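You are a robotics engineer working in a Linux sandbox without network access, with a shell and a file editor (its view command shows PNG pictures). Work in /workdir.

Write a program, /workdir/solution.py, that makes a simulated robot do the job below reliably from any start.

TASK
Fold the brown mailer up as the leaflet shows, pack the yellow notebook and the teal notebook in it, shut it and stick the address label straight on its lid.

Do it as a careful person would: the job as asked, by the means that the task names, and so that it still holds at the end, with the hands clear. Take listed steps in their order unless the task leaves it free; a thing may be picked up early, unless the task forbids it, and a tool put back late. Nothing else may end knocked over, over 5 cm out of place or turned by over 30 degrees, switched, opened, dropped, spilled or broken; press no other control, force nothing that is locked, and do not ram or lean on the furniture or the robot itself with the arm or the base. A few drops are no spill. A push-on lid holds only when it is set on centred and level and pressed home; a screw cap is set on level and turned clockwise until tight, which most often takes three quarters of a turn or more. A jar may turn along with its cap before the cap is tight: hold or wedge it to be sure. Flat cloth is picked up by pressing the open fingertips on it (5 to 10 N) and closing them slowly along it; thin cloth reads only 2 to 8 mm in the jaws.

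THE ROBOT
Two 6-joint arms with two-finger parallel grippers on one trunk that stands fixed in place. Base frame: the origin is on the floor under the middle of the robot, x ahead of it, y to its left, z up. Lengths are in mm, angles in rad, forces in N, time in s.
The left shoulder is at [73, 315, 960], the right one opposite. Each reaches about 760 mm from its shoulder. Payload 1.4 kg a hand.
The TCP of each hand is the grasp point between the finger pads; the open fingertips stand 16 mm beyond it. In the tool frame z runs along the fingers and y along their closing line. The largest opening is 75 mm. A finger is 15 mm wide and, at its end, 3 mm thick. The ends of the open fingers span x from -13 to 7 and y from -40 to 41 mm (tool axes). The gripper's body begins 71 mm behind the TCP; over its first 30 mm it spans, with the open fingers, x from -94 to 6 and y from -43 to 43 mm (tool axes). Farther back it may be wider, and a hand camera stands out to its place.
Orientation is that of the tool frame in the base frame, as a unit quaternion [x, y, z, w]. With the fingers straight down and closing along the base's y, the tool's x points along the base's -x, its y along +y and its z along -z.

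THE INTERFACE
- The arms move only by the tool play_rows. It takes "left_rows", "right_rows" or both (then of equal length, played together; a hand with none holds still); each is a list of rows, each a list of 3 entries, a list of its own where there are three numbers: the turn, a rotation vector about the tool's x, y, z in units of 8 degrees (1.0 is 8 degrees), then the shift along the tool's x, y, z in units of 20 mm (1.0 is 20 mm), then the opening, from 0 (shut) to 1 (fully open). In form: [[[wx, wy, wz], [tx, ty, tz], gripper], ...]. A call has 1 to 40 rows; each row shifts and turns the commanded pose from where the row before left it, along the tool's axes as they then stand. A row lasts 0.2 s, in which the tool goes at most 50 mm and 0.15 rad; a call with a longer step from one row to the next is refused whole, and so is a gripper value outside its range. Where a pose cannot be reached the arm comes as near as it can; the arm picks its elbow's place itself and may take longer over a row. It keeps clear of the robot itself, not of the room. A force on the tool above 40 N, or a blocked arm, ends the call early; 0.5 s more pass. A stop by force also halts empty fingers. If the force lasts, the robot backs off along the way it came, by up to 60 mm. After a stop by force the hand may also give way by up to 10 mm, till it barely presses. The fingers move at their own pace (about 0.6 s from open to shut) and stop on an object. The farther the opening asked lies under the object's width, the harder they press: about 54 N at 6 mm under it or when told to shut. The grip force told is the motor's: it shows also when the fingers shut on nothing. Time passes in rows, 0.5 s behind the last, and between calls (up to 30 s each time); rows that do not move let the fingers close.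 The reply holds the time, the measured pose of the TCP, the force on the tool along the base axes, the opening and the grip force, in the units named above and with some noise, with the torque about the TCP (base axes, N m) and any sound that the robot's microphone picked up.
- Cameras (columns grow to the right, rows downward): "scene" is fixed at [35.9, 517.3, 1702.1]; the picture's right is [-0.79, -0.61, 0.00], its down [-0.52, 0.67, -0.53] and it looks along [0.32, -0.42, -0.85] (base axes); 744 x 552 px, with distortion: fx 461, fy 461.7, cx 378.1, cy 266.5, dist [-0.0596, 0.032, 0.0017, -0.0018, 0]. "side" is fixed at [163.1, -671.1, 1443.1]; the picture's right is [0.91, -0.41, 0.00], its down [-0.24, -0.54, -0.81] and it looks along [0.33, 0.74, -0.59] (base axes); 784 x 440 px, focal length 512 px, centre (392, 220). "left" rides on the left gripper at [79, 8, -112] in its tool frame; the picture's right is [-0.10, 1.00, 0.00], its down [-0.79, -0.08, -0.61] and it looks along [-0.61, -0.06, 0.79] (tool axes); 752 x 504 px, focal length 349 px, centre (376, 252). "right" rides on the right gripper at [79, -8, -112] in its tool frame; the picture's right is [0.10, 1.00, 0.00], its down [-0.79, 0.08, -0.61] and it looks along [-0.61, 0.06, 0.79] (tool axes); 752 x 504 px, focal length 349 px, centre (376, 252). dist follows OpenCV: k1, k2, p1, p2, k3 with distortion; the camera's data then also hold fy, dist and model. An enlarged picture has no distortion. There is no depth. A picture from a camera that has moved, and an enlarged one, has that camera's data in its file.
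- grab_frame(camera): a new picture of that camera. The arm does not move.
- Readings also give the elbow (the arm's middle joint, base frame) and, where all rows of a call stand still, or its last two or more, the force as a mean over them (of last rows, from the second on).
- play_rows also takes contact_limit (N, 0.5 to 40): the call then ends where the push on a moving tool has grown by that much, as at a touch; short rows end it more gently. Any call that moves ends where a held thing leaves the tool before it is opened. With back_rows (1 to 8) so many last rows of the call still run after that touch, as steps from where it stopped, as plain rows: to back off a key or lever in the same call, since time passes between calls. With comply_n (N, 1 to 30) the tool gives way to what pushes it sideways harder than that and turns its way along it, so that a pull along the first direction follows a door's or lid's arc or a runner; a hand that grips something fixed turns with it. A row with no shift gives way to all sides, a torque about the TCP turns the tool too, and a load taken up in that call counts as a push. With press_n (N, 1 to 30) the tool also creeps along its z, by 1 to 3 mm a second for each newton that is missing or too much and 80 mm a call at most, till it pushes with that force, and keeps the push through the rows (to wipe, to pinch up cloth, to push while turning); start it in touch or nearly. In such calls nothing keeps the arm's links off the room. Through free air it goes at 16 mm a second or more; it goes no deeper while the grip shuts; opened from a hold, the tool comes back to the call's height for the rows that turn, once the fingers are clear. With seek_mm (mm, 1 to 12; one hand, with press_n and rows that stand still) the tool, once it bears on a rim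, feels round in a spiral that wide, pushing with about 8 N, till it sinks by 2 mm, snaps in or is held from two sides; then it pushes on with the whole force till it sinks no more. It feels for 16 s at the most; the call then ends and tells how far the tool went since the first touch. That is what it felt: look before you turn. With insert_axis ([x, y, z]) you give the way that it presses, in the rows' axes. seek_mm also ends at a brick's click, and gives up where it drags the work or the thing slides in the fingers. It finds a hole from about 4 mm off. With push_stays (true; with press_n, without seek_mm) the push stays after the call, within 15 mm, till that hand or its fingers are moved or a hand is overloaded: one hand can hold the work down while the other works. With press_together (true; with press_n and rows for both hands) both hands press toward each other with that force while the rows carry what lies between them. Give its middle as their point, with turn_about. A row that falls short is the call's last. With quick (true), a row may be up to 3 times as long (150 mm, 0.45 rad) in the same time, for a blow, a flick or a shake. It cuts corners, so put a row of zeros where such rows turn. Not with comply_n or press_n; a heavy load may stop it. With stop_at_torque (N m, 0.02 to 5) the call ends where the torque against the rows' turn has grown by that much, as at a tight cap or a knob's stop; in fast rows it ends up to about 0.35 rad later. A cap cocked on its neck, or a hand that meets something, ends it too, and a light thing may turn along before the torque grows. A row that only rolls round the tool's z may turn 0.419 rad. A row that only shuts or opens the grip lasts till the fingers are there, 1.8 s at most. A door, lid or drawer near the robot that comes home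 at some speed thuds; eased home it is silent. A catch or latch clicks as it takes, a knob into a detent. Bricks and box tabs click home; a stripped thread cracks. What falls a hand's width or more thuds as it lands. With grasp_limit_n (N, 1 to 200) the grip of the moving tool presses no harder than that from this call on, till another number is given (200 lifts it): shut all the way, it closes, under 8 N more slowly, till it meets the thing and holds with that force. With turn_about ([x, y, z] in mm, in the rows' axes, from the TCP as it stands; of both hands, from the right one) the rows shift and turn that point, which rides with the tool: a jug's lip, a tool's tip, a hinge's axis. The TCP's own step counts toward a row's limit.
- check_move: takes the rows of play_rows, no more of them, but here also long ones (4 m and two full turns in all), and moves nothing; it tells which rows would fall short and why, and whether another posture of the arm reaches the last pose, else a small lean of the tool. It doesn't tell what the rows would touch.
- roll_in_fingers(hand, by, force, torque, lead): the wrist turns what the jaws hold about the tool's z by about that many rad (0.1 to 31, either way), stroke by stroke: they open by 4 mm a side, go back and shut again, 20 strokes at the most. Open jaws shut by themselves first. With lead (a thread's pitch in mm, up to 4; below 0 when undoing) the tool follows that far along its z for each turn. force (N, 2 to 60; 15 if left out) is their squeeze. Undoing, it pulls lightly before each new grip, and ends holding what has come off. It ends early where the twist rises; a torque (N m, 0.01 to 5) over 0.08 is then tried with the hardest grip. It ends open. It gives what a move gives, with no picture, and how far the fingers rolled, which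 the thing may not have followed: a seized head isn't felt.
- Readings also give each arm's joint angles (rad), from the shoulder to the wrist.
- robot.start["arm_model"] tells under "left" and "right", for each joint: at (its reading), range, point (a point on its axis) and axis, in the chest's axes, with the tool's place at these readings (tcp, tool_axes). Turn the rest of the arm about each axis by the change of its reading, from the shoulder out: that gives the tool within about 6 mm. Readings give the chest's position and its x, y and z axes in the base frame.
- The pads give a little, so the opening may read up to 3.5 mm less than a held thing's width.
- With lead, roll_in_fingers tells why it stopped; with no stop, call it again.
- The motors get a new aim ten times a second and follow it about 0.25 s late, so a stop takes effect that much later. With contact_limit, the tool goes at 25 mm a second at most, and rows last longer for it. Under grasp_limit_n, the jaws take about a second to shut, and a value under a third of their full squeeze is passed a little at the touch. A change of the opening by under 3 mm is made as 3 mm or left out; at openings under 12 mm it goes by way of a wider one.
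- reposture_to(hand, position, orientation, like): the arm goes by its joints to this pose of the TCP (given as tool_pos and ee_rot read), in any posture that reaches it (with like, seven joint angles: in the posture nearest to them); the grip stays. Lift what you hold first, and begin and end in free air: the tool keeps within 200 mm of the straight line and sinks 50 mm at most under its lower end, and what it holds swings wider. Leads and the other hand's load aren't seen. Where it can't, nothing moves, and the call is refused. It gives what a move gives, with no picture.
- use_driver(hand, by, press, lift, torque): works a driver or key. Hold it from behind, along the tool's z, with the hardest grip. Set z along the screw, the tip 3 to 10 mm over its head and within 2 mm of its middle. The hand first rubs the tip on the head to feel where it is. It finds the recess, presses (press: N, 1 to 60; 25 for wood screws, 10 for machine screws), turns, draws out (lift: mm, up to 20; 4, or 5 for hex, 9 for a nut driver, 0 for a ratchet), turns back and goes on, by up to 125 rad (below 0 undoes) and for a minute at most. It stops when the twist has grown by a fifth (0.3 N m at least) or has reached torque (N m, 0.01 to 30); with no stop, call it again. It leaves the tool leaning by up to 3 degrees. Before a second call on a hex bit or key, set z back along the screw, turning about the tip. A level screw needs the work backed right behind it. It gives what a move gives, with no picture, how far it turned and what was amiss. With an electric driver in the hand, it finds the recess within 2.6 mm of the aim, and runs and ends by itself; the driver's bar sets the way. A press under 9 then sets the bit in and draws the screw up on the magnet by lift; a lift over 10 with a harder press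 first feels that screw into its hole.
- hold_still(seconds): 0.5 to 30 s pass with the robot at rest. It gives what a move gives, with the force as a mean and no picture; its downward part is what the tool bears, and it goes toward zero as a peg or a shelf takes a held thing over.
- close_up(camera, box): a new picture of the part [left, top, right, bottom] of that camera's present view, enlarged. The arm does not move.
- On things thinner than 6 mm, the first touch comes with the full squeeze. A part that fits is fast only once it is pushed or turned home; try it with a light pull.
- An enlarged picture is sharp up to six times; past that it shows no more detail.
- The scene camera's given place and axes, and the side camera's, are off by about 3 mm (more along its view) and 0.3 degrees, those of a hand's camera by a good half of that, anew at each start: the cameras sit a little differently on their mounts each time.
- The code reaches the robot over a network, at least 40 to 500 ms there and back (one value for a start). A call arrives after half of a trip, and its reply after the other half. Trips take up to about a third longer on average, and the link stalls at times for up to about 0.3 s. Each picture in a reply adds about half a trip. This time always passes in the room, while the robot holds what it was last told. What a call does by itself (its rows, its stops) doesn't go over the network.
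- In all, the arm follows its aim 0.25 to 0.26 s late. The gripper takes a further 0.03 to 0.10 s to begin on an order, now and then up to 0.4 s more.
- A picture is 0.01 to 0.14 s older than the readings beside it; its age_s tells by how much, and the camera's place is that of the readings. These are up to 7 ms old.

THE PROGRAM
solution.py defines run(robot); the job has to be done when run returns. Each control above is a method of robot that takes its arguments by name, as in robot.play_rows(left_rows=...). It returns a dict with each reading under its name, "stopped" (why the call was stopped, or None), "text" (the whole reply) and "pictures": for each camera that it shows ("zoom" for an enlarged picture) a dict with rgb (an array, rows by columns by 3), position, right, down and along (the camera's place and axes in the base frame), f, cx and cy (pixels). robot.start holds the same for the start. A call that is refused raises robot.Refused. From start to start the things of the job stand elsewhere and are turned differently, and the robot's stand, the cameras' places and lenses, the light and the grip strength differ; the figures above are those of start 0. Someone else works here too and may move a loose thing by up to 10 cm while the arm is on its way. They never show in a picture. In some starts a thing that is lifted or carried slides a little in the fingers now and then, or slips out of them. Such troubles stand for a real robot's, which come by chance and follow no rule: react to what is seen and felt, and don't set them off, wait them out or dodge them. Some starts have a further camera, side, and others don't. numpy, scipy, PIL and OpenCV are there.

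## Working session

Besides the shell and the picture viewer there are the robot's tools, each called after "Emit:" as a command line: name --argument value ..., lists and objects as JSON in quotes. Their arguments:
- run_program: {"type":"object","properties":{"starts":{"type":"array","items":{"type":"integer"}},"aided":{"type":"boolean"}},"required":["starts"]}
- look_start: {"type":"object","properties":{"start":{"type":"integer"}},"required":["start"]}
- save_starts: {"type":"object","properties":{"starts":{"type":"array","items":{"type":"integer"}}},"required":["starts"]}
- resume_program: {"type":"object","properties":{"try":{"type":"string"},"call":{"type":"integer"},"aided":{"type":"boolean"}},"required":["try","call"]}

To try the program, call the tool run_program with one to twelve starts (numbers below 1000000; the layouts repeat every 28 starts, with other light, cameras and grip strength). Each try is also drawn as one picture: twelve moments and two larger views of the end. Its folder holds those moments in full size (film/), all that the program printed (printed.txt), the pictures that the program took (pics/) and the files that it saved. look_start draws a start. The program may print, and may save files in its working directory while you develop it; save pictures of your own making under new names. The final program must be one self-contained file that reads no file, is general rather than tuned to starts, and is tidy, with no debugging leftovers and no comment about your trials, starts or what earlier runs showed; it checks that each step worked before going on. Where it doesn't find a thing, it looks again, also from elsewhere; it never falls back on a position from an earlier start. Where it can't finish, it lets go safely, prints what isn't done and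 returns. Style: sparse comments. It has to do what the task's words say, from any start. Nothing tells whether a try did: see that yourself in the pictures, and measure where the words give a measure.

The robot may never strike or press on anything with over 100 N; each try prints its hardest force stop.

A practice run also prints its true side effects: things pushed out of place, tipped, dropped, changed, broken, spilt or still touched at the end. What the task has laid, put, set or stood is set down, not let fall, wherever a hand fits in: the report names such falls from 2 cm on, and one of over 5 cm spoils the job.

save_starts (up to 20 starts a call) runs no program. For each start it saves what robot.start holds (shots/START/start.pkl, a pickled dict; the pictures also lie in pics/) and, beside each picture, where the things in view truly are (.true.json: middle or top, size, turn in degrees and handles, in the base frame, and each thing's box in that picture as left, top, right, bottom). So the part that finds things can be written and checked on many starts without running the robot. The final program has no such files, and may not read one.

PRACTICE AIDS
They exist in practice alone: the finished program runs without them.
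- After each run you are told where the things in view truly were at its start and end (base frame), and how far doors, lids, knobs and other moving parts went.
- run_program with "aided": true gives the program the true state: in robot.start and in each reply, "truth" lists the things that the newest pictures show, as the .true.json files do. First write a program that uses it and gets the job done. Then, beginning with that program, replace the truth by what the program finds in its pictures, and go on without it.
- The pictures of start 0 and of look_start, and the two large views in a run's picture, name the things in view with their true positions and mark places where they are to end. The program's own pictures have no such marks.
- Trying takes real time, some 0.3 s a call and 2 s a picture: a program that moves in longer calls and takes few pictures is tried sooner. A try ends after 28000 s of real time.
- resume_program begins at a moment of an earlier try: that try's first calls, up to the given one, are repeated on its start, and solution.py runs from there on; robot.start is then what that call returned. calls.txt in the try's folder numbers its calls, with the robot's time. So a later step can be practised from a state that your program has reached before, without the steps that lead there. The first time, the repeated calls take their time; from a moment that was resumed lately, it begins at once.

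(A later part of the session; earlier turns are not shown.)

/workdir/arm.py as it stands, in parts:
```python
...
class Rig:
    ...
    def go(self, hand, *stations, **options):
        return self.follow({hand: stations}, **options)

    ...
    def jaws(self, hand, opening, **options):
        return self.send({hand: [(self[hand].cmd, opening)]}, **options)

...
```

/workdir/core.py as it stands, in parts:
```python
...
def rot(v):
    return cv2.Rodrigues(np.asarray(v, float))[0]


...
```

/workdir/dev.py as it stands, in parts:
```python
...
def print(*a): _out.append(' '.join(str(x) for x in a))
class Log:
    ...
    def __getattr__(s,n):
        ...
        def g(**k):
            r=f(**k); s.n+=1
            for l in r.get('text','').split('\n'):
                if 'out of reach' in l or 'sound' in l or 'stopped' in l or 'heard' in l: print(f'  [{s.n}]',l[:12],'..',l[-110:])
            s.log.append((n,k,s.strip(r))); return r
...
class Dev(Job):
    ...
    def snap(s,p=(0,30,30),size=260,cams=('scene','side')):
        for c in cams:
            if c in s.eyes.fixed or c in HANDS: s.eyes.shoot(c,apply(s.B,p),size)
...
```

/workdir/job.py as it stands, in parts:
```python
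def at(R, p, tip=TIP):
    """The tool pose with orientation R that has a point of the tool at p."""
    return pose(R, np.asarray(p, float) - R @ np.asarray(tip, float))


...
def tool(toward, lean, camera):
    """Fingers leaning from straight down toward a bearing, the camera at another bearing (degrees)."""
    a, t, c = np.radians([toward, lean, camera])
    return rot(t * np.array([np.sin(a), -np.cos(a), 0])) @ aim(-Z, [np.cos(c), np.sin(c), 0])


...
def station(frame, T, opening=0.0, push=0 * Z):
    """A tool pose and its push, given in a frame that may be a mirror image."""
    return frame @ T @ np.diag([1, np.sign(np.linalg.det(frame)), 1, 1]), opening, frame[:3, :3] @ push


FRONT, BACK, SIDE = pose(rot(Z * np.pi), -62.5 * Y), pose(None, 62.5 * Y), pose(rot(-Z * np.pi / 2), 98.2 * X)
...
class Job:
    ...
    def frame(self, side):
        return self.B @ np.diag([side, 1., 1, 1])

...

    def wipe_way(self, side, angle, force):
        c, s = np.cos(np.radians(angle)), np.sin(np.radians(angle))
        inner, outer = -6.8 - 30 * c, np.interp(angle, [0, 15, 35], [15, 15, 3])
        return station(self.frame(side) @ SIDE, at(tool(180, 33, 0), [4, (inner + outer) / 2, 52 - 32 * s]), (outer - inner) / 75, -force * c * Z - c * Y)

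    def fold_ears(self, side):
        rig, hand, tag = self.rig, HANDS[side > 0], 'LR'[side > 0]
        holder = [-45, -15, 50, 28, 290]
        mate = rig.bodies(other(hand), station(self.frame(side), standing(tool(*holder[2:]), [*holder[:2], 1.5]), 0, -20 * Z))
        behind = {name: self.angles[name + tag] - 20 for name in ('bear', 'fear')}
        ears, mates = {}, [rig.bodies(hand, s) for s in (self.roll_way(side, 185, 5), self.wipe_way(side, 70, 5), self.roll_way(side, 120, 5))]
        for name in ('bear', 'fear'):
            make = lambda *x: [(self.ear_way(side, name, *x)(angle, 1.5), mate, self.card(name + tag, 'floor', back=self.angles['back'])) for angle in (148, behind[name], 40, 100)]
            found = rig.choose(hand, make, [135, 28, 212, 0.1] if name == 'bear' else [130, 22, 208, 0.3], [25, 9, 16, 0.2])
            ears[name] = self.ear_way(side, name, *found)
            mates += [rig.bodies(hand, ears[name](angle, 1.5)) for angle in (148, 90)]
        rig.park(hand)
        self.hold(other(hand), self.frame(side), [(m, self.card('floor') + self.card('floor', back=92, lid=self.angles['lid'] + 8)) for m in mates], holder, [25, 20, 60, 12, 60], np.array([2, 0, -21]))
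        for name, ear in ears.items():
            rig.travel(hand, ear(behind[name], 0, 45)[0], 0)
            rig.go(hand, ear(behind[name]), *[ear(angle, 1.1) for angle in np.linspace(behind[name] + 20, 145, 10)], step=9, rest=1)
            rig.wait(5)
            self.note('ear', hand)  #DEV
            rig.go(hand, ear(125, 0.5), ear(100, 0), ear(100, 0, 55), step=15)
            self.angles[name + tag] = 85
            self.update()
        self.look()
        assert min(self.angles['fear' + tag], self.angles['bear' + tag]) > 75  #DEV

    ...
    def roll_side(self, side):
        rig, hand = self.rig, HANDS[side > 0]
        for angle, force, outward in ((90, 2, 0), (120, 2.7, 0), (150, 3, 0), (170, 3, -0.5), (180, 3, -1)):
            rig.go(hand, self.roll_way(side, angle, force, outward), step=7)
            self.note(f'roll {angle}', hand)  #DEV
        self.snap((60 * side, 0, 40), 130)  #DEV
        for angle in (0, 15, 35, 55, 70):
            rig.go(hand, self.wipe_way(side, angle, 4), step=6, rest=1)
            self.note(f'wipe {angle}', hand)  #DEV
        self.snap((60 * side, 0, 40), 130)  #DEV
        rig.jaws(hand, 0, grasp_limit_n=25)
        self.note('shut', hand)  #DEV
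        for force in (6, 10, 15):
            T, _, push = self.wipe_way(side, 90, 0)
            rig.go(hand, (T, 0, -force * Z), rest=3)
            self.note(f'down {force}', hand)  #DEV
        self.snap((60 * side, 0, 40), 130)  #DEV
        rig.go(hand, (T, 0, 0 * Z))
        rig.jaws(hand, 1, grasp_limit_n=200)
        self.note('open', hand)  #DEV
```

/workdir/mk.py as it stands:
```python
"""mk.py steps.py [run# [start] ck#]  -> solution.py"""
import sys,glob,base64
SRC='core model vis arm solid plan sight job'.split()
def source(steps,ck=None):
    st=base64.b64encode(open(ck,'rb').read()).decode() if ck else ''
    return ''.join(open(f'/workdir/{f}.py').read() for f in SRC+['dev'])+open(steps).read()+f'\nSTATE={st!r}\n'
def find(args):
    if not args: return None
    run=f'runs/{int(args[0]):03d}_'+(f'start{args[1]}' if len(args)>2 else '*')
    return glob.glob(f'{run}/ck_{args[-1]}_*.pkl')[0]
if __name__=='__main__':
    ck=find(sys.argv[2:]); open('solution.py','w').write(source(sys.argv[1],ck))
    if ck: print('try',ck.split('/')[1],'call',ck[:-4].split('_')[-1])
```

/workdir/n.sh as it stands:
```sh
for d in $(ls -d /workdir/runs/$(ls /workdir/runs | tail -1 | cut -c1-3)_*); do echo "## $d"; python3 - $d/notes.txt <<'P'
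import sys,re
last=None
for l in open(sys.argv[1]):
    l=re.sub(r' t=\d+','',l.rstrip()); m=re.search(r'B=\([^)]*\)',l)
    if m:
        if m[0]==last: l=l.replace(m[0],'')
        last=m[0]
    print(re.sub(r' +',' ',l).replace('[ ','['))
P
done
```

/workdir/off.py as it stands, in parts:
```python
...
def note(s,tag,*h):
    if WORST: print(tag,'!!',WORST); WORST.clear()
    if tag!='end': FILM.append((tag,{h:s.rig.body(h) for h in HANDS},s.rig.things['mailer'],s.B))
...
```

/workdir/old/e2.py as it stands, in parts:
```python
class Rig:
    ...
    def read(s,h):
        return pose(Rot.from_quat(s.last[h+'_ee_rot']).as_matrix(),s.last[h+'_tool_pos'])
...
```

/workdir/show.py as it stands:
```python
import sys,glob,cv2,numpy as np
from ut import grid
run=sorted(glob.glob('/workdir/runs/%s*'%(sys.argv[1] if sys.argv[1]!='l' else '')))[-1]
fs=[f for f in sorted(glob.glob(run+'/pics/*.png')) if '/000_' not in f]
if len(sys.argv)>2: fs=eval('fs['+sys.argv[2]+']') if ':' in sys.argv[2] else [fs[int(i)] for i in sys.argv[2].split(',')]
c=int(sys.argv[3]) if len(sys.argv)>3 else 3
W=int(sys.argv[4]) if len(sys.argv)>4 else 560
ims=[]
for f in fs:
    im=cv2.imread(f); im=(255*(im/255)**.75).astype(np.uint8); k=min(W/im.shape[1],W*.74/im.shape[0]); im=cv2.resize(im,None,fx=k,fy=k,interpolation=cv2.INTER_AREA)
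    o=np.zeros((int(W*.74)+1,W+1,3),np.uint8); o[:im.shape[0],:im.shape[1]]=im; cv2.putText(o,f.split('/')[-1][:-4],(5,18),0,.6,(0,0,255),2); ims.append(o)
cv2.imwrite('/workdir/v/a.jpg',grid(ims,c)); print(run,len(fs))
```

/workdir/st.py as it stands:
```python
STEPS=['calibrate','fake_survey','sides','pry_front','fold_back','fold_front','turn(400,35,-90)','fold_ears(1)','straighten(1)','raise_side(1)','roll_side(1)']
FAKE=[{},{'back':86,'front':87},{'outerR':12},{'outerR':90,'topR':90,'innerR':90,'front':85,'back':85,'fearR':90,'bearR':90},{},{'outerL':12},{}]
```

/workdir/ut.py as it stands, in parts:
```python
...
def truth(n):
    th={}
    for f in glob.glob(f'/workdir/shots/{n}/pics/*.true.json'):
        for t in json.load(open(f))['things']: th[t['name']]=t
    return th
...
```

```bash
cd /workdir && sh n.sh
```

```text
## /workdir/runs/054_start19
== fold_ears(1)
fit right [126.5 33.2 205.7 0.1] 20.0
fit right [114.4 17.7 219.3 0.2] 20.0
fit left [-70. -22. 13. 28.1 316.2] 19.0
ear #160 B=(401.2,34.8,-90.1) bearR=148 back=78 |r e=[-2. 4.5 2.5] F=[0.2 -0.2 0. ] w=0
ear #164 B=(401.4,34.7,-90.1) fearR=147 bearR=87 front=84 |r e=[2.5 -4.8 -2.2] F=[-0.8 -0.2 -0.5] w=0
done 64s #168 B=(401.4,34.6,-90.2) fearR=86 front=81
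== straighten(1)
fit right [42.7 18.5 218.3] 20.0
straight #170 B=(404.2,35.0,-88.6) front=92 |r e=[-1.5 7.6 -0.5] F=[0. 1.9 2. ] w=0
fit right [121.9 23.8 195.1] 20.0
straight #173 B=(404.1,34.8,-88.7) lid=15 back=92 front=87 |r e=[1.4 0.5 -2.9] F=[0.1 -0.9 0.3] w=0
done 33s #177 lid=7 back=87
== raise_side(1)
pried #181 B=(404.5,34.7,-88.7) outerR=5 topR=8 innerR=8 |r e=[0.2 -0.3 1.2] F=[-7.3 -0.1 0.2] w=75
let go #182 outerR=1 topR=1 innerR=1
pried #185 outerR=25 topR=14 innerR=13 |r e=[-1.7 0.2 -0.3] F=[-3.6 -0.2 0.3] w=75
let go #186 outerR=9 topR=1 innerR=1
under #190 B=(404.5,34.6,-88.7) |r e=[5.1 0.1 -0.3] F=[-1. 0.1 -1.7] w=0 |l e=[-3.8 -3.8 -4.3] F=[1.7 0.5 -22.2] w=0
sweep 31 lag 3 rho 99/91 R 1.8 #191 outerR=20 topR=8 innerR=8
sweep 47 lag 2 rho 89/88 R 2.4 #192 B=(404.5,34.7,-88.7) outerR=27 topR=25 innerR=14
sweep 65 lag -6 rho 87/88 R 2.8 #193 outerR=61 topR=20 innerR=6
sweep 90 lag -4 rho 80/81 R 1.8 #194 fearR=89 bearR=89 outerR=84
done 59s #197 topR=19
== roll_side(1)
roll 90 #198 topR=18 |r e=[-6.8 -1.1 1.7] F=[-0.1 0.1 0.6] w=52
roll 120 #199 fearR=90 bearR=90 outerR=90 topR=30 innerR=11 |r e=[-4.6 -1.5 0.1] F=[-0.6 -1.3 1. ] w=52
roll 150 #200 topR=59 innerR=12 |r e=[-2.6 -1.5 -1.2] F=[-0.8 -0.7 -1.3] w=52
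roll 170 #201 topR=81 |r e=[-1.4 -1.1 -2.6] F=[-0.4 -0.9 -1.1] w=52
roll 180 #202 topR=90 innerR=11 |r e=[-1.2 -0.7 -2.2] F=[-0.5 -0.4 -2.2] w=52
wipe 0 #205 innerR=9 |r e=[-0.5 -2.9 -4.1] F=[-0.4 -1.1 -1.1] w=52
wipe 15 #206 topR=98 innerR=12 |r e=[-1.7 -2.2 -2.9] F=[-0. -0.9 -1.7] w=52
wipe 35 #207 innerR=24 |r e=[-0.9 -1.6 1.2] F=[-0.9 0.3 -4.5] w=34
 [208] stopped in r .. stopped in row 3 (right hand): the held thing left the tool; the commanded pose is now the measured one
wipe 55 #209 B=(404.9,34.6,-88.2) innerR=45 |r e=[-1.4 0.2 4.3] F=[-0.8 0.6 -4.3] w=25
wipe 70 #210 innerR=58 |r e=[-0.5 0.9 6.9] F=[-1.1 1.8 -6. ] w=19
shut #213 |r e=[-0.4 1.1 7. ] F=[-1.2 1.7 -5.9] w=18
down 6 #214 topR=97 innerR=61 |r e=[-3.6 0.9 8.2] F=[-0.3 2.1 -11.4] w=18
down 10 #215 |r e=[-3.1 0.3 7.3] F=[-0.3 2.3 -15.7] w=18
down 15 #216 outerR=90 |r e=[-2.5 -0.4 6.8] F=[-0.5 2.5 -21.3] w=18
open #220 B=(405.1,34.6,-88.3) fearR=86 bearR=87 outerR=52 topR=57 innerR=34 |r e=[-2.7 -0.1 -0.1] F=[0.7 -0.3 1.3] w=75
done 44s #221 
```

```bash
cd /workdir && python - <<'E'
s=open('job.py').read()
a=s.index('    def wipe_way('); b=s.index('    def fold_ears(')
s=s[:a]+'''    def wipe_way(self, side, height, force=0, inner=None):
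        inner, outer = inner or np.interp(height, [30, 52], [-26, -35]), np.interp(height, [36, 45], [3, 15])
        T = at(tool(180, 33, 0), [4, (inner + outer) / 2, height])
        return station(self.frame(side) @ SIDE, T, (outer - inner) / 75, -force * Z - np.interp(height, [25, 45], [0, 1]) * Y)

'''+s[b:]
s=s.replace("self.wipe_way(side, 70, 5)","self.wipe_way(side, 12, 5)")
a=s.index("        for angle in (0, 15, 35, 55, 70):")
s=s[:a]+'''        for height in (52, 44, 34, 22, 12):
            rig.go(hand, self.wipe_way(side, height, 3), step=6, rest=1)
            self.note(f'wipe {height}', hand)  #DEV
        self.snap((60 * side, 0, 40), 130)  #DEV
        T = self.wipe_way(side, 12, 0, -9)[0]
        rig.jaws(hand, 0, grasp_limit_n=25)
        self.note('shut', hand)  #DEV
        for force in (0, -4, -8):
            rig.go(hand, (T, 0, -force * Z), rest=3)
            self.note(f'down {force}', hand)  #DEV
        rig.jaws(hand, 0, grasp_limit_n=50)
        self.note('hard', hand)  #DEV
        for force in (-8, 0, 8, 16):
            rig.go(hand, (T, 0, -force * Z), rest=3)
            self.note(f'down {force}', hand)  #DEV
        self.snap((60 * side, 0, 40), 130)  #DEV
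        rig.go(hand, (T, 0, 0 * Z))
        rig.jaws(hand, 1, grasp_limit_n=200)
        self.note('open', hand)  #DEV
'''
open('job.py','w').write(s)
E
python off.py st.py 54 10 && python mk.py st.py 54 10
```

```text
== roll_side(1) 0.2s cpu, t=487
try 054_start19 call 197
```

Emit:
resume_program --try "054_start19" --call 197 --aided true

```text
start 19: the program ran to its end; ended at 493 s after 28 calls; force stops 0; side effects: sampler is still touched; picture: runs/055_start19/film.png
truly, at the start (base frame, mm): brown mailer middle [400.0, 119.0, 761.0], turned 163.0 degrees; yellow notebook middle [401.0, 386.0, 815.0], turned 180.0 degrees; brown mailer inside top [399.0, 116.0, 763.0], turned 163.0 degrees; teal notebook middle [405.0, 330.0, 815.0], turned 180.0 degrees; address label middle [278.0, -277.0, 835.0], turned -113.0 degrees; brown mailer right front ear middle [309.0, 237.0, 761.0], turned to -0.0 degrees (shut 90.0, open 0.0); brown mailer right lid wing middle [249.0, -16.0, 761.0], turned to 0.0 degrees (shut 90.0, open 0.0); brown mailer right back ear middle [258.0, 74.0, 761.0], turned to 0.0 degrees (shut 90.0, open 0.0); brown mailer right outer wall middle [283.0, 156.0, 761.0], turned to 0.0 degrees (shut 90.0, open 0.0); brown mailer lid middle [349.0, -44.0, 761.0], turned to -0.0 degrees (shut 90.0, open 0.0); brown mailer right wall top middle [257.0, 164.0, 761.0], turned to 0.0 degrees (shut 90.0, open 0.0); brown mailer right inner wall middle [232.0, 172.0, 761.0], turned to 0.0 degrees (shut 90.0, open 0.0); brown mailer back wall middle [374.0, 37.0, 761.0], turned to -0.0 degrees (shut 90.0, open 0.0); brown mailer front wall middle [426.0, 202.0, 761.0], turned to 0.0 degrees (shut 90.0, open 0.0);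 sample holder middle [403.0, 358.0, 776.0], turned -85.0 degrees; brown mailer tuck flap middle [325.0, -122.0, 761.0], turned to -0.0 degrees (shut 90.0, open 0.0)
truly, at the end (base frame, mm): brown mailer middle [401.0, 35.0, 761.0], turned -88.0 degrees; yellow notebook middle [401.0, 386.0, 815.0], turned 180.0 degrees; brown mailer inside top [405.0, 35.0, 763.0], turned -88.0 degrees; teal notebook middle [405.0, 330.0, 815.0], turned 180.0 degrees; address label middle [278.0, -277.0, 835.0], turned -113.0 degrees; brown mailer right inner wall middle [404.0, -57.0, 788.0], turned to 108.6 degrees (shut 90.0, open 0.0); brown mailer right outer wall middle [404.0, -64.0, 786.0], turned to 89.7 degrees (shut 90.0, open 0.0); brown mailer right front ear middle [367.0, -61.0, 786.0], turned to 89.6 degrees (shut 90.0, open 0.0); brown mailer right wall top middle [404.0, -60.0, 811.0], turned to 69.7 degrees (shut 90.0, open 0.0); brown mailer right back ear middle [440.0, -59.0, 786.0], turned to 89.6 degrees (shut 90.0, open 0.0); brown mailer left outer wall middle [398.0, 157.0, 762.0], turned to 0.7 degrees (shut 90.0, open 0.0); brown mailer left front ear middle [329.0, 155.0, 784.0], turned to -11.8 degrees (shut 90.0, open 0.0); brown mailer left wall top middle [397.0, 185.0, 762.0], turned to -0.0 degrees (shut 90.0, open 0.0); brown mailer front wall middle [337.0, 33.0, 785.0], turned to 86.4 degrees (shut 90.0, open 0.0); brown mailer left inner wall middle [397.0, 211.0, 762.0], turned to -0.0 degrees (shut 90.0, open 0.0); brown mailer left back ear middle [467.0, 158.0, 784.0], turned to -11.3 degrees (shut 90.0, open 0.0)
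truly, parts that move: brown mailer right front ear turns from 90 (shut) to 0 (open) degrees: -0 at the start, -11.8 to 147.5 on the way, 89.6 at the end; brown mailer right lid wing turns from 90 (shut) to 0 (open) degrees: 0 at the start, 0 to 0 on the way, -0 at the end; brown mailer right back ear turns from 90 (shut) to 0 (open) degrees: 0 at the start, -11.4 to 148.1 on the way, 89.6 at the end; brown mailer right outer wall turns from 90 (shut) to 0 (open) degrees: 0 at the start, 0 to 90.5 on the way, 89.7 at the end; brown mailer lid turns from 90 (shut) to 0 (open) degrees: -0 at the start, -0 to 14.7 on the way, 6.7 at the end; brown mailer right wall top turns from 90 (shut) to 0 (open) degrees: 0 at the start, 0 to 98.9 on the way, 69.7 at the end; brown mailer right inner wall turns from 90 (shut) to 0 (open) degrees: 0 at the start, 0 to 109.7 on the way, 108.6 at the end; brown mailer back wall turns from 90 (shut) to 0 (open) degrees: -0 at the start, -0 to 92.2 on the way, 86.9 at the end
```

```bash
cd /workdir && sh n.sh
```

```text
## /workdir/runs/055_start19
== roll_side(1)
roll 90 #198 B=(404.5,34.7,-88.7) topR=18 |r e=[-6.8 -1.1 1.7] F=[-0.1 0.1 0.6] w=52
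roll 120 #199 fearR=90 bearR=90 outerR=90 topR=30 innerR=11 |r e=[-4.6 -1.5 0.1] F=[-0.6 -1.3 1. ] w=52
roll 150 #200 topR=59 innerR=12 |r e=[-3.2 -2.1 -1.5] F=[-0.9 -0.4 -1.7] w=52
roll 170 #201 topR=81 |r e=[-1.4 -1.1 -2.6] F=[-0.6 -0.4 -1.9] w=52
roll 180 #202 topR=91 innerR=11 |r e=[-0.8 -1.2 -2.8] F=[-0.6 -0.4 -1.7] w=52
wipe 52 #205 innerR=8 |r e=[-1.7 -1.9 -4.3] F=[0.2 -2.1 2.4] w=49
wipe 44 #206 topR=98 innerR=10 |r e=[-3.9 -1. -1.1] F=[0.5 -0.9 -0.7] w=45
wipe 34 #207 innerR=23 |r e=[-0.8 -0.3 3.6] F=[-0.5 0.6 -4.8] w=31
wipe 22 #208 innerR=47 |r e=[-0.4 1.7 1.4] F=[-0. -0.6 -3.3] w=29
wipe 12 #209 B=(404.7,34.7,-88.8) innerR=54 |r e=[-0.4 1.7 1.8] F=[0.1 -0.9 -2.6] w=29
shut #212 topR=83 innerR=79 |r e=[1. 0.6 1.3] F=[-0.4 -0.5 -3.1] w=21
down 0 #213 topR=70 innerR=110 |r e=[0.3 1.2 1.7] F=[0.1 -1.1 0.9] w=9
down -4 #214 B=(404.9,34.5,-88.8) |r e=[-0.4 2.1 2.9] F=[-0.1 0. 2.2] w=9
down -8 #215 B=(405.1,34.6,-88.3 z763 t1) |r e=[-0.3 3.1 4.6] F=[-0.6 0.4 5.2] w=9
hard #216 |r e=[-0.3 3. 4.6] F=[-0.6 0.6 4.7] w=8
down -8 #217 |r e=[-0.2 3.1 4.6] F=[-0.7 0.5 4.9] w=8
down 0 #218 B=(405.2,34.4,-88.4) |r e=[0.4 2.6 2.2] F=[-0.6 -0.5 -0.8] w=8
down 8 #219 |r e=[1. 1. 1.] F=[-0.6 0.1 -10. ] w=8
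down 16 #220 |r e=[2.8 -0.4 -0.2] F=[-0.8 -0.3 -17.6] w=8
open #224 innerR=109 |r e=[-0.9 0.9 0.7] F=[0.2 -0.9 1.3] w=75
done 63s #225 
```

```bash
cd /workdir && python - <<'E'
import pickle
L=pickle.load(open('runs/055_start19/log.pkl','rb'))
for i,(n,k,r) in enumerate(L):
    ex={k:v for k,v in r.items() if not k.startswith(('left','right','chest')) and k not in ('text','truth','pictures','t','arm_model') and v}
    if ex or 'click' in r.get('text',''): print(i+197,n,str(ex)[:300])
print(L[16][2]['text'][:1500])
print([t for t in L[-1][2]['truth'] if 'inner' in t['name'] or 'wall top' in t['name']][:2])
E
python show.py 055 -4: 2 760
```

```text
t: 475.3
left_tool_pos: [370.2, 113.5, 772.6]
left_ee_rot: [-0.366, 0.905, -0.212, -0.04]
left_wrist_force: [-1.3, 2.4, 23.5]
left_mean force: [-1.48, 2.94, 23.49]
left_torque: [-0.01, -0.18, 0.02]
left_gripper_width: 0.0
left_grasp_force: 40.1
left_joint angles: [0.265, 0.583, 0.0, 2.11, 0.244, 1.183, 1.073]
left_elbow: [219.0, 257.0, 1179.8]
right_tool_pos: [396.3, -67.2, 779.0]
right_ee_rot: [-0.012, 0.966, 0.0, 0.258]
right_wrist_force: [3.7, 4.4, -0.7]
right_mean force: [0.94, 0.74, -0.21]
right_torque: [-0.09, 0.12, -0.12]
right_gripper_width: 8.8
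right_grasp_force: 24.9
right_joint angles: [0.674, 0.552, 0.0, 2.012, 0.154, 1.881, 0.581]
right_elbow: [184.0, -201.0, 1185.1]
right joints allow a turn about the tool's z of: [1.396, -2.793]
chest position: [-0.5, -0.0, 960.1]
chest axes: [[1.0, 0.0, 0.0003], [0.0, 1.0, 0.0], [-0.0003, 0.0, 1.0]]
[{'name': 'brown mailer right inner wall', 'centre': [404.0, -57.0, 788.0], 'handles': [[404.0, -56.0, 773.0]], 'moves': 'turns', 'axis': [-1.0, -0.03, 0.0], 'pivot': [404.0, -57.0, 812.0], 'now': 108.6, 'shut_open': [90.0, 0.0]}, {'name': 'brown mailer right wall top', 'centre': [404.0, -60.0, 811.0], 'moves': 'turns', 'axis': [-1.0, -0.03, 0.0], 'pivot': [404.0, -64.0, 810.0], 'now': 69.7, 'shut_open': [90.0, 0.0]}]
/workdir/runs/055_start19 4
```

View /workdir/v/a.jpg

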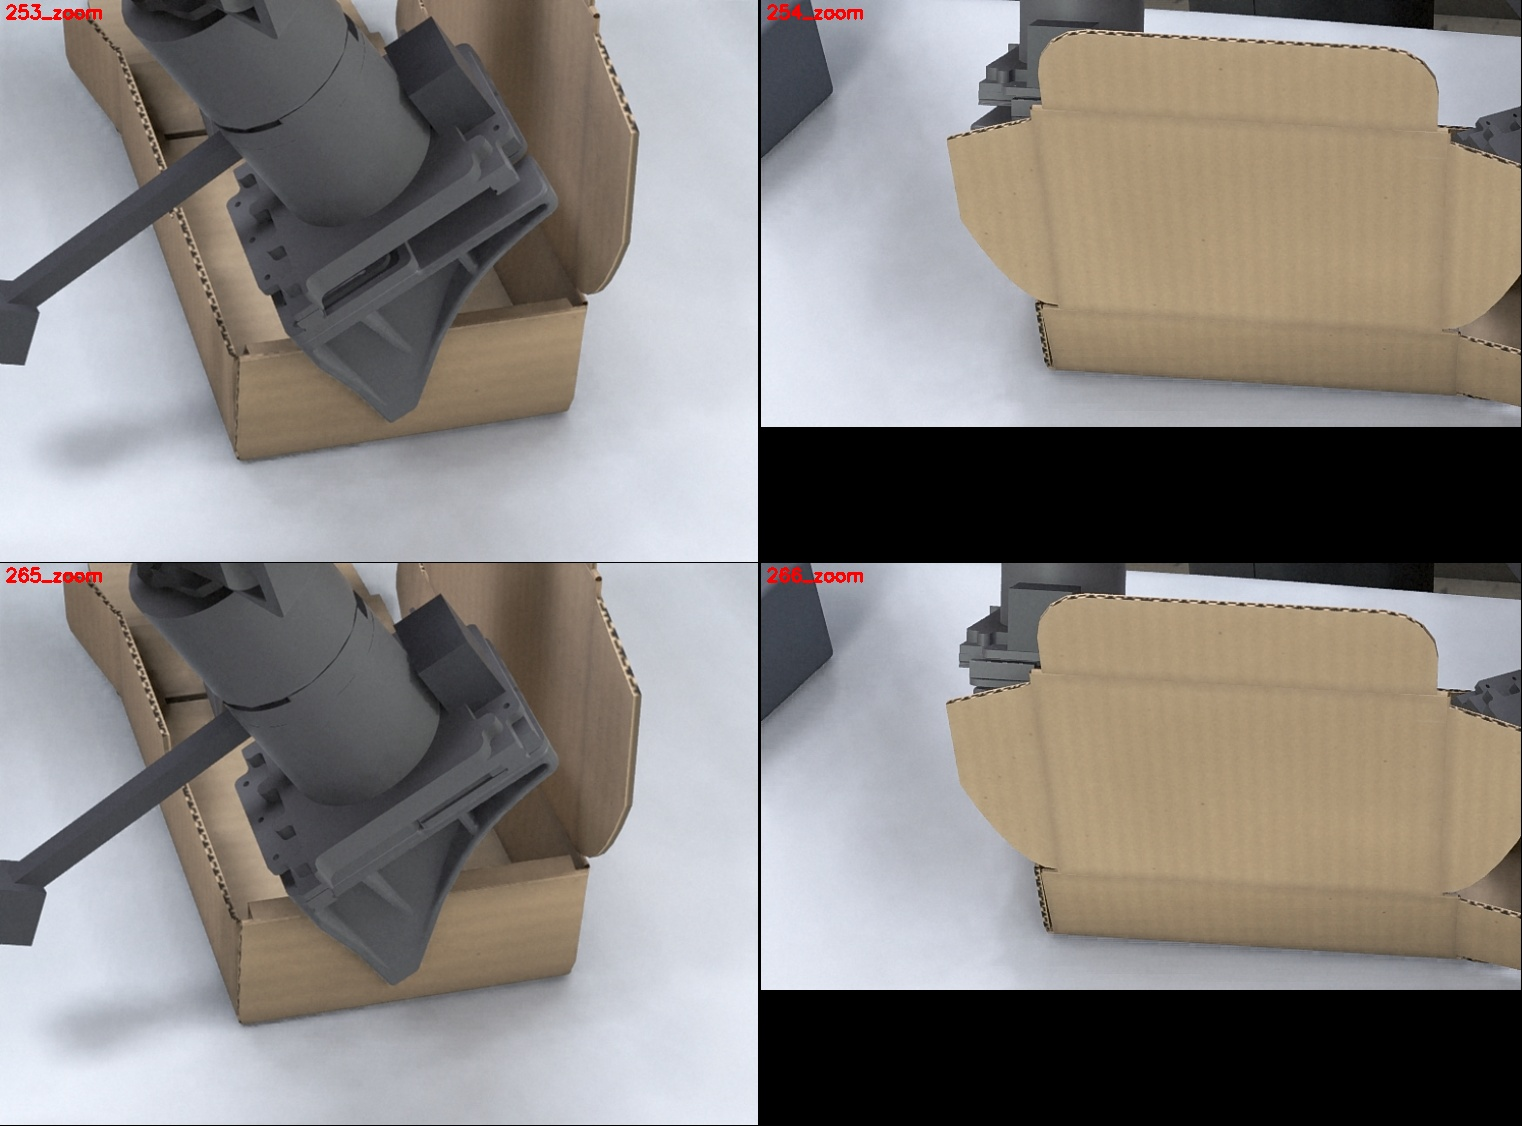

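```bash
cd /workdir && python - <<'E'
s=open('job.py').read()
a=s.index('    def wipe_way('); b=s.index('    def fold_ears(')
s=s[:a]+'''    def wipe_way(self, side, height, force=0, inner=None, tilt=0.0):
        inner, outer = inner or np.interp(height, [30, 52], [-26, -35]), np.interp(height, [36, 45], [3, 15]) + 0.6 * tilt
        T = at(rot(X * np.radians(tilt)) @ tool(180, 33, 0), [4, (inner + outer) / 2, height])
        return station(self.frame(side) @ SIDE, T, (outer - inner) / 75, -force * Z - np.interp(height, [25, 45], [0, 1]) * Y)

'''+s[b:]
a=s.index("        for height in (52, 44, 34, 22, 12):")
s=s[:a]+'''        rig.go(hand, *[self.wipe_way(side, height, 3) for height in (52, 44, 34, 22, 12)], self.wipe_way(side, 12, 1), step=6, rest=1)
        self.note('wiped', hand)  #DEV
        rig.jaws(hand, 0, grasp_limit_n=25)
        self.note('shut', hand)  #DEV
        for tilt, force in ((0, 0), (4, 0), (8, 0), (12, 0), (12, 8)):
            T = self.wipe_way(side, 12, 0, -9, tilt)[0]
            rig.go(hand, (T, 0, -force * Z), rest=3)
            self.note(f'tilt {tilt} {force}', hand)  #DEV
        rig.go(hand, (self.wipe_way(side, 12, 0, -9)[0], 0, 0 * Z))
        rig.jaws(hand, 0.6, grasp_limit_n=200)
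        self.note('open', hand)  #DEV
'''
open('job.py','w').write(s)
s=open('dev.py').read()
s=s.replace("or 'heard' in l:","or 'heard' in l or 'click' in l:")
open('dev.py','w').write(s)
E
python off.py st.py 54 10 && python mk.py st.py 54 10
```

```text
== roll_side(1) 0.2s cpu, t=478
try 054_start19 call 197
```

Emit:
resume_program --try "054_start19" --call 197 --aided true

```text
start 19: the program ran to its end; ended at 482 s after 17 calls; force stops 0; side effects: sampler is still touched; picture: runs/056_start19/film.png
truly, at the start (base frame, mm): brown mailer middle [400.0, 119.0, 761.0], turned 163.0 degrees; yellow notebook middle [401.0, 386.0, 815.0], turned 180.0 degrees; brown mailer inside top [399.0, 116.0, 763.0], turned 163.0 degrees; teal notebook middle [405.0, 330.0, 815.0], turned 180.0 degrees; address label middle [278.0, -277.0, 835.0], turned -113.0 degrees; brown mailer right front ear middle [309.0, 237.0, 761.0], turned to -0.0 degrees (shut 90.0, open 0.0); brown mailer right lid wing middle [249.0, -16.0, 761.0], turned to 0.0 degrees (shut 90.0, open 0.0); brown mailer right back ear middle [258.0, 74.0, 761.0], turned to 0.0 degrees (shut 90.0, open 0.0); brown mailer right outer wall middle [283.0, 156.0, 761.0], turned to 0.0 degrees (shut 90.0, open 0.0); brown mailer lid middle [349.0, -44.0, 761.0], turned to -0.0 degrees (shut 90.0, open 0.0); brown mailer right wall top middle [257.0, 164.0, 761.0], turned to 0.0 degrees (shut 90.0, open 0.0); brown mailer right inner wall middle [232.0, 172.0, 761.0], turned to 0.0 degrees (shut 90.0, open 0.0); brown mailer back wall middle [374.0, 37.0, 761.0], turned to -0.0 degrees (shut 90.0, open 0.0); brown mailer front wall middle [426.0, 202.0, 761.0], turned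 to 0.0 degrees (shut 90.0, open 0.0); sample holder middle [403.0, 358.0, 776.0], turned -85.0 degrees; brown mailer tuck flap middle [325.0, -122.0, 761.0], turned to -0.0 degrees (shut 90.0, open 0.0)
truly, at the end (base frame, mm): brown mailer middle [401.0, 35.0, 761.0], turned -88.0 degrees; yellow notebook middle [401.0, 386.0, 815.0], turned 180.0 degrees; brown mailer inside top [405.0, 35.0, 763.0], turned -88.0 degrees; teal notebook middle [405.0, 330.0, 815.0], turned 180.0 degrees; address label middle [278.0, -277.0, 835.0], turned -113.0 degrees; brown mailer right inner wall middle [404.0, -56.0, 787.0], turned to 98.5 degrees (shut 90.0, open 0.0); brown mailer right outer wall middle [404.0, -63.0, 786.0], turned to 89.5 degrees (shut 90.0, open 0.0); brown mailer right front ear middle [368.0, -61.0, 785.0], turned to 89.5 degrees (shut 90.0, open 0.0); brown mailer right wall top middle [404.0, -60.0, 810.0], turned to 80.5 degrees (shut 90.0, open 0.0); brown mailer right back ear middle [440.0, -59.0, 785.0], turned to 89.5 degrees (shut 90.0, open 0.0); brown mailer left outer wall middle [398.0, 158.0, 762.0], turned to 1.1 degrees (shut 90.0, open 0.0); brown mailer left front ear middle [329.0, 155.0, 784.0], turned to -11.8 degrees (shut 90.0, open 0.0); brown mailer left wall top middle [397.0, 185.0, 762.0], turned to -0.0 degrees (shut 90.0, open 0.0); brown mailer front wall middle [338.0, 33.0, 785.0], turned to 87.6 degrees (shut 90.0, open 0.0); brown mailer left inner wall middle [397.0, 212.0, 763.0], turned to -0.0 degrees (shut 90.0, open 0.0); brown mailer left back ear middle [467.0, 159.0, 784.0], turned to -11.3 degrees (shut 90.0, open 0.0)
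truly, parts that move: brown mailer right front ear turns from 90 (shut) to 0 (open) degrees: -0 at the start, -0 to 90.1 on the way, 89.5 at the end; brown mailer right lid wing turns from 90 (shut) to 0 (open) degrees: 0 at the start, 0 to 0 on the way, -0 at the end; brown mailer right back ear turns from 90 (shut) to 0 (open) degrees: 0 at the start, 0 to 90.1 on the way, 89.5 at the end; brown mailer right outer wall turns from 90 (shut) to 0 (open) degrees: 0 at the start, 0 to 90.6 on the way, 89.5 at the end; brown mailer lid turns from 90 (shut) to 0 (open) degrees: -0 at the start, -0 to -0 on the way, -0 at the end; brown mailer right wall top turns from 90 (shut) to 0 (open) degrees: 0 at the start, 0 to 98 on the way, 80.5 at the end; brown mailer right inner wall turns from 90 (shut) to 0 (open) degrees: 0 at the start, 0 to 109.9 on the way, 98.5 at the end; brown mailer back wall turns from 90 (shut) to 0 (open) degrees: -0 at the start, -0 to -0 on the way, -0 at the end
```

```bash
cd /workdir && sh n.sh
```

```text
## /workdir/runs/056_start19
== roll_side(1)
roll 90 #198 B=(404.5,34.7,-88.7) topR=18 |r e=[-6.8 -1.1 1.7] F=[-0.1 0.1 0.6] w=52
roll 120 #199 fearR=90 bearR=90 outerR=90 topR=30 innerR=11 |r e=[-5.1 -1.6 0.7] F=[-1.1 -0.7 0.1] w=52
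roll 150 #200 topR=59 innerR=12 |r e=[-2.5 -1. -1.1] F=[-0.9 -0.4 -1.7] w=52
roll 170 #201 topR=81 |r e=[-1.2 -1.5 -3.4] F=[-0.3 -0.9 -0.9] w=52
roll 180 #202 topR=90 innerR=11 |r e=[-1.1 -1. -2.6] F=[-0.5 -0.3 -2. ] w=52
wiped #205 outerR=89 topR=98 innerR=54 |r e=[0.2 3.1 4. ] F=[-0.2 -0.4 -2.2] w=29
shut #206 outerR=90 topR=88 innerR=72 |r e=[1.1 2.7 4. ] F=[-0.5 -0. -2.5] w=22
tilt 0 0 #207 B=(404.7,34.7,-88.8) topR=70 innerR=110 |r e=[-1.3 2.4 4.7] F=[-0.2 -0.1 -1.7] w=9
tilt 4 0 #208 topR=73 innerR=107 |r e=[-0.7 3.4 4.7] F=[0.7 -0.9 1. ] w=9
tilt 8 0 #209 B=(405.1,34.6,-88.3 z762 t1) topR=76 innerR=104 |r e=[-1.3 3.8 6.3] F=[0.8 -0.2 1. ] w=10
 [210] heard: click .. heard: click, click
tilt 12 0 #210 B=(405.1,34.6,-88.3 z764 t2) topR=80 innerR=101 outerL=2 |r e=[-2.2 3.8 8.8] F=[0.8 0.5 0.2] w=12
tilt 12 8 #211 B=(405.1,34.6,-88.3) topR=81 |r e=[-1.5 2.8 2.7] F=[0.4 -0.7 -6. ] w=13
open #213 outerR=90 innerR=98 |r e=[-1. 0.9 1.2] F=[0.1 -0.9 0.4] w=45
done 40s #214 
```

```bash
cd /workdir && python - <<'E'
import pickle
from ut import *
L=pickle.load(open('runs/056_start19/log.pkl','rb'))
print({k:v for k,v in L[13][2].items() if not k.startswith(('left','right','chest')) and k not in ('text','truth')})
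for n in (19,0):
    T=truth(n)
    for k,t in T.items():
        if 'mailer' not in k: print({a:b for a,b in t.items() if a!='box'})
for n in range(28):
    T=truth(n); f=lambda k:(tuple(int(v) for v in T[k]['centre'][:2]),int(T[k]['yaw'])) if k in T else None
    print(n,f('sample holder'),f('label feeder'),f('address label'))
E
```

```text
{'stopped': None, 't': 475.7, 'heard': 'click, click', 'pictures': {}}
{'name': 'yellow notebook', 'centre': [401.0, 386.0, 815.0], 'size': [94.0, 146.0, 7.0], 'yaw': 180.0, 'tilt': 90, 'foot_top_z': [768.0, 862.0]}
{'name': 'teal notebook', 'centre': [405.0, 330.0, 815.0], 'size': [94.0, 146.0, 7.0], 'yaw': 180.0, 'tilt': 90, 'foot_top_z': [768.0, 862.0]}
{'name': 'address label', 'centre': [278.0, -277.0, 835.0], 'size': [60.0, 85.0, 0.0], 'yaw': -113.0, 'tilt': 0, 'foot_top_z': [834.0, 836.0]}
{'name': 'sample holder', 'centre': [403.0, 358.0, 776.0], 'size': [104.0, 120.0, 33.0], 'yaw': -85.0, 'tilt': 0, 'foot_top_z': [760.0, 793.0]}
{'name': 'yellow notebook', 'centre': [471.0, 447.0, 815.0], 'size': [94.0, 146.0, 7.0], 'yaw': 0.0, 'tilt': 90, 'foot_top_z': [768.0, 862.0]}
{'name': 'teal notebook', 'centre': [454.0, 394.0, 815.0], 'size': [94.0, 146.0, 7.0], 'yaw': 0.0, 'tilt': 90, 'foot_top_z': [768.0, 862.0]}
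{'name': 'address label', 'centre': [429.0, -273.0, 835.0], 'size': [60.0, 85.0, 0.0], 'yaw': -84.0, 'tilt': 0, 'foot_top_z': [834.0, 836.0]}
{'name': 'sample holder', 'centre': [463.0, 421.0, 776.0], 'size': [104.0, 120.0, 33.0], 'yaw': -107.0, 'tilt': 0, 'foot_top_z': [760.0, 793.0]}
{'name': 'label feeder', 'centre': [469.0, -269.0, 797.0], 'size': [120.0, 118.0, 75.0], 'yaw': -84.0, 'tilt': 0, 'foot_top_z': [760.0, 835.0]}
0 ((463, 421), -107) ((469, -269), -84) ((429, -273), -84)
1 None ((464, -372), -124) ((431, -350), -124)
2 ((554, 224), -99) None ((411, -460), -84)
3 ((383, 267), -85) None ((408, -492), -54)
4 ((479, 285), -76) None ((308, -336), -109)
5 ((474, 326), -58) None ((493, -323), -75)
6 ((335, 403), -125) None ((470, -310), -94)
7 ((423, 334), -110) ((403, -299), -87) ((362, -301), -87)
8 None None ((530, -225), -101)
9 ((490, 445), -110) ((442, -272), -74) ((403, -283), -74)
10 ((319, 449), -112) None ((291, -187), -93)
11 ((360, 402), -90) None ((438, -232), -108)
12 None None ((393, -377), -82)
13 ((423, 225), -95) None ((545, -441), -120)
14 ((470, 371), -102) None ((597, -300), -76)
15 None None ((568, -345), -91)
16 ((391, 327), -96) None ((501, -273), -75)
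17 ((536, 396), -90) ((461, -221), -68) ((423, -237), -68)
18 ((485, 449), -58) ((413, -218), -108) ((375, -206), -108)
19 ((403, 358), -85) None ((278, -277), -113)
20 None None ((490, -404), -121)
21 ((371, 343), -61) None ((489, -255), -76)
22 ((458, 329), -105) None ((583, -292), -88)
23 ((537, 302), -74) None ((463, -406), -109)
24 None None ((519, -202), -87)
25 ((369, 373), -123) ((556, -317), -118) ((520, -297), -118)
26 ((461, 244), -67) ((417, -305), -61) ((381, -324), -61)
27 None None ((461, -432), -128)
```

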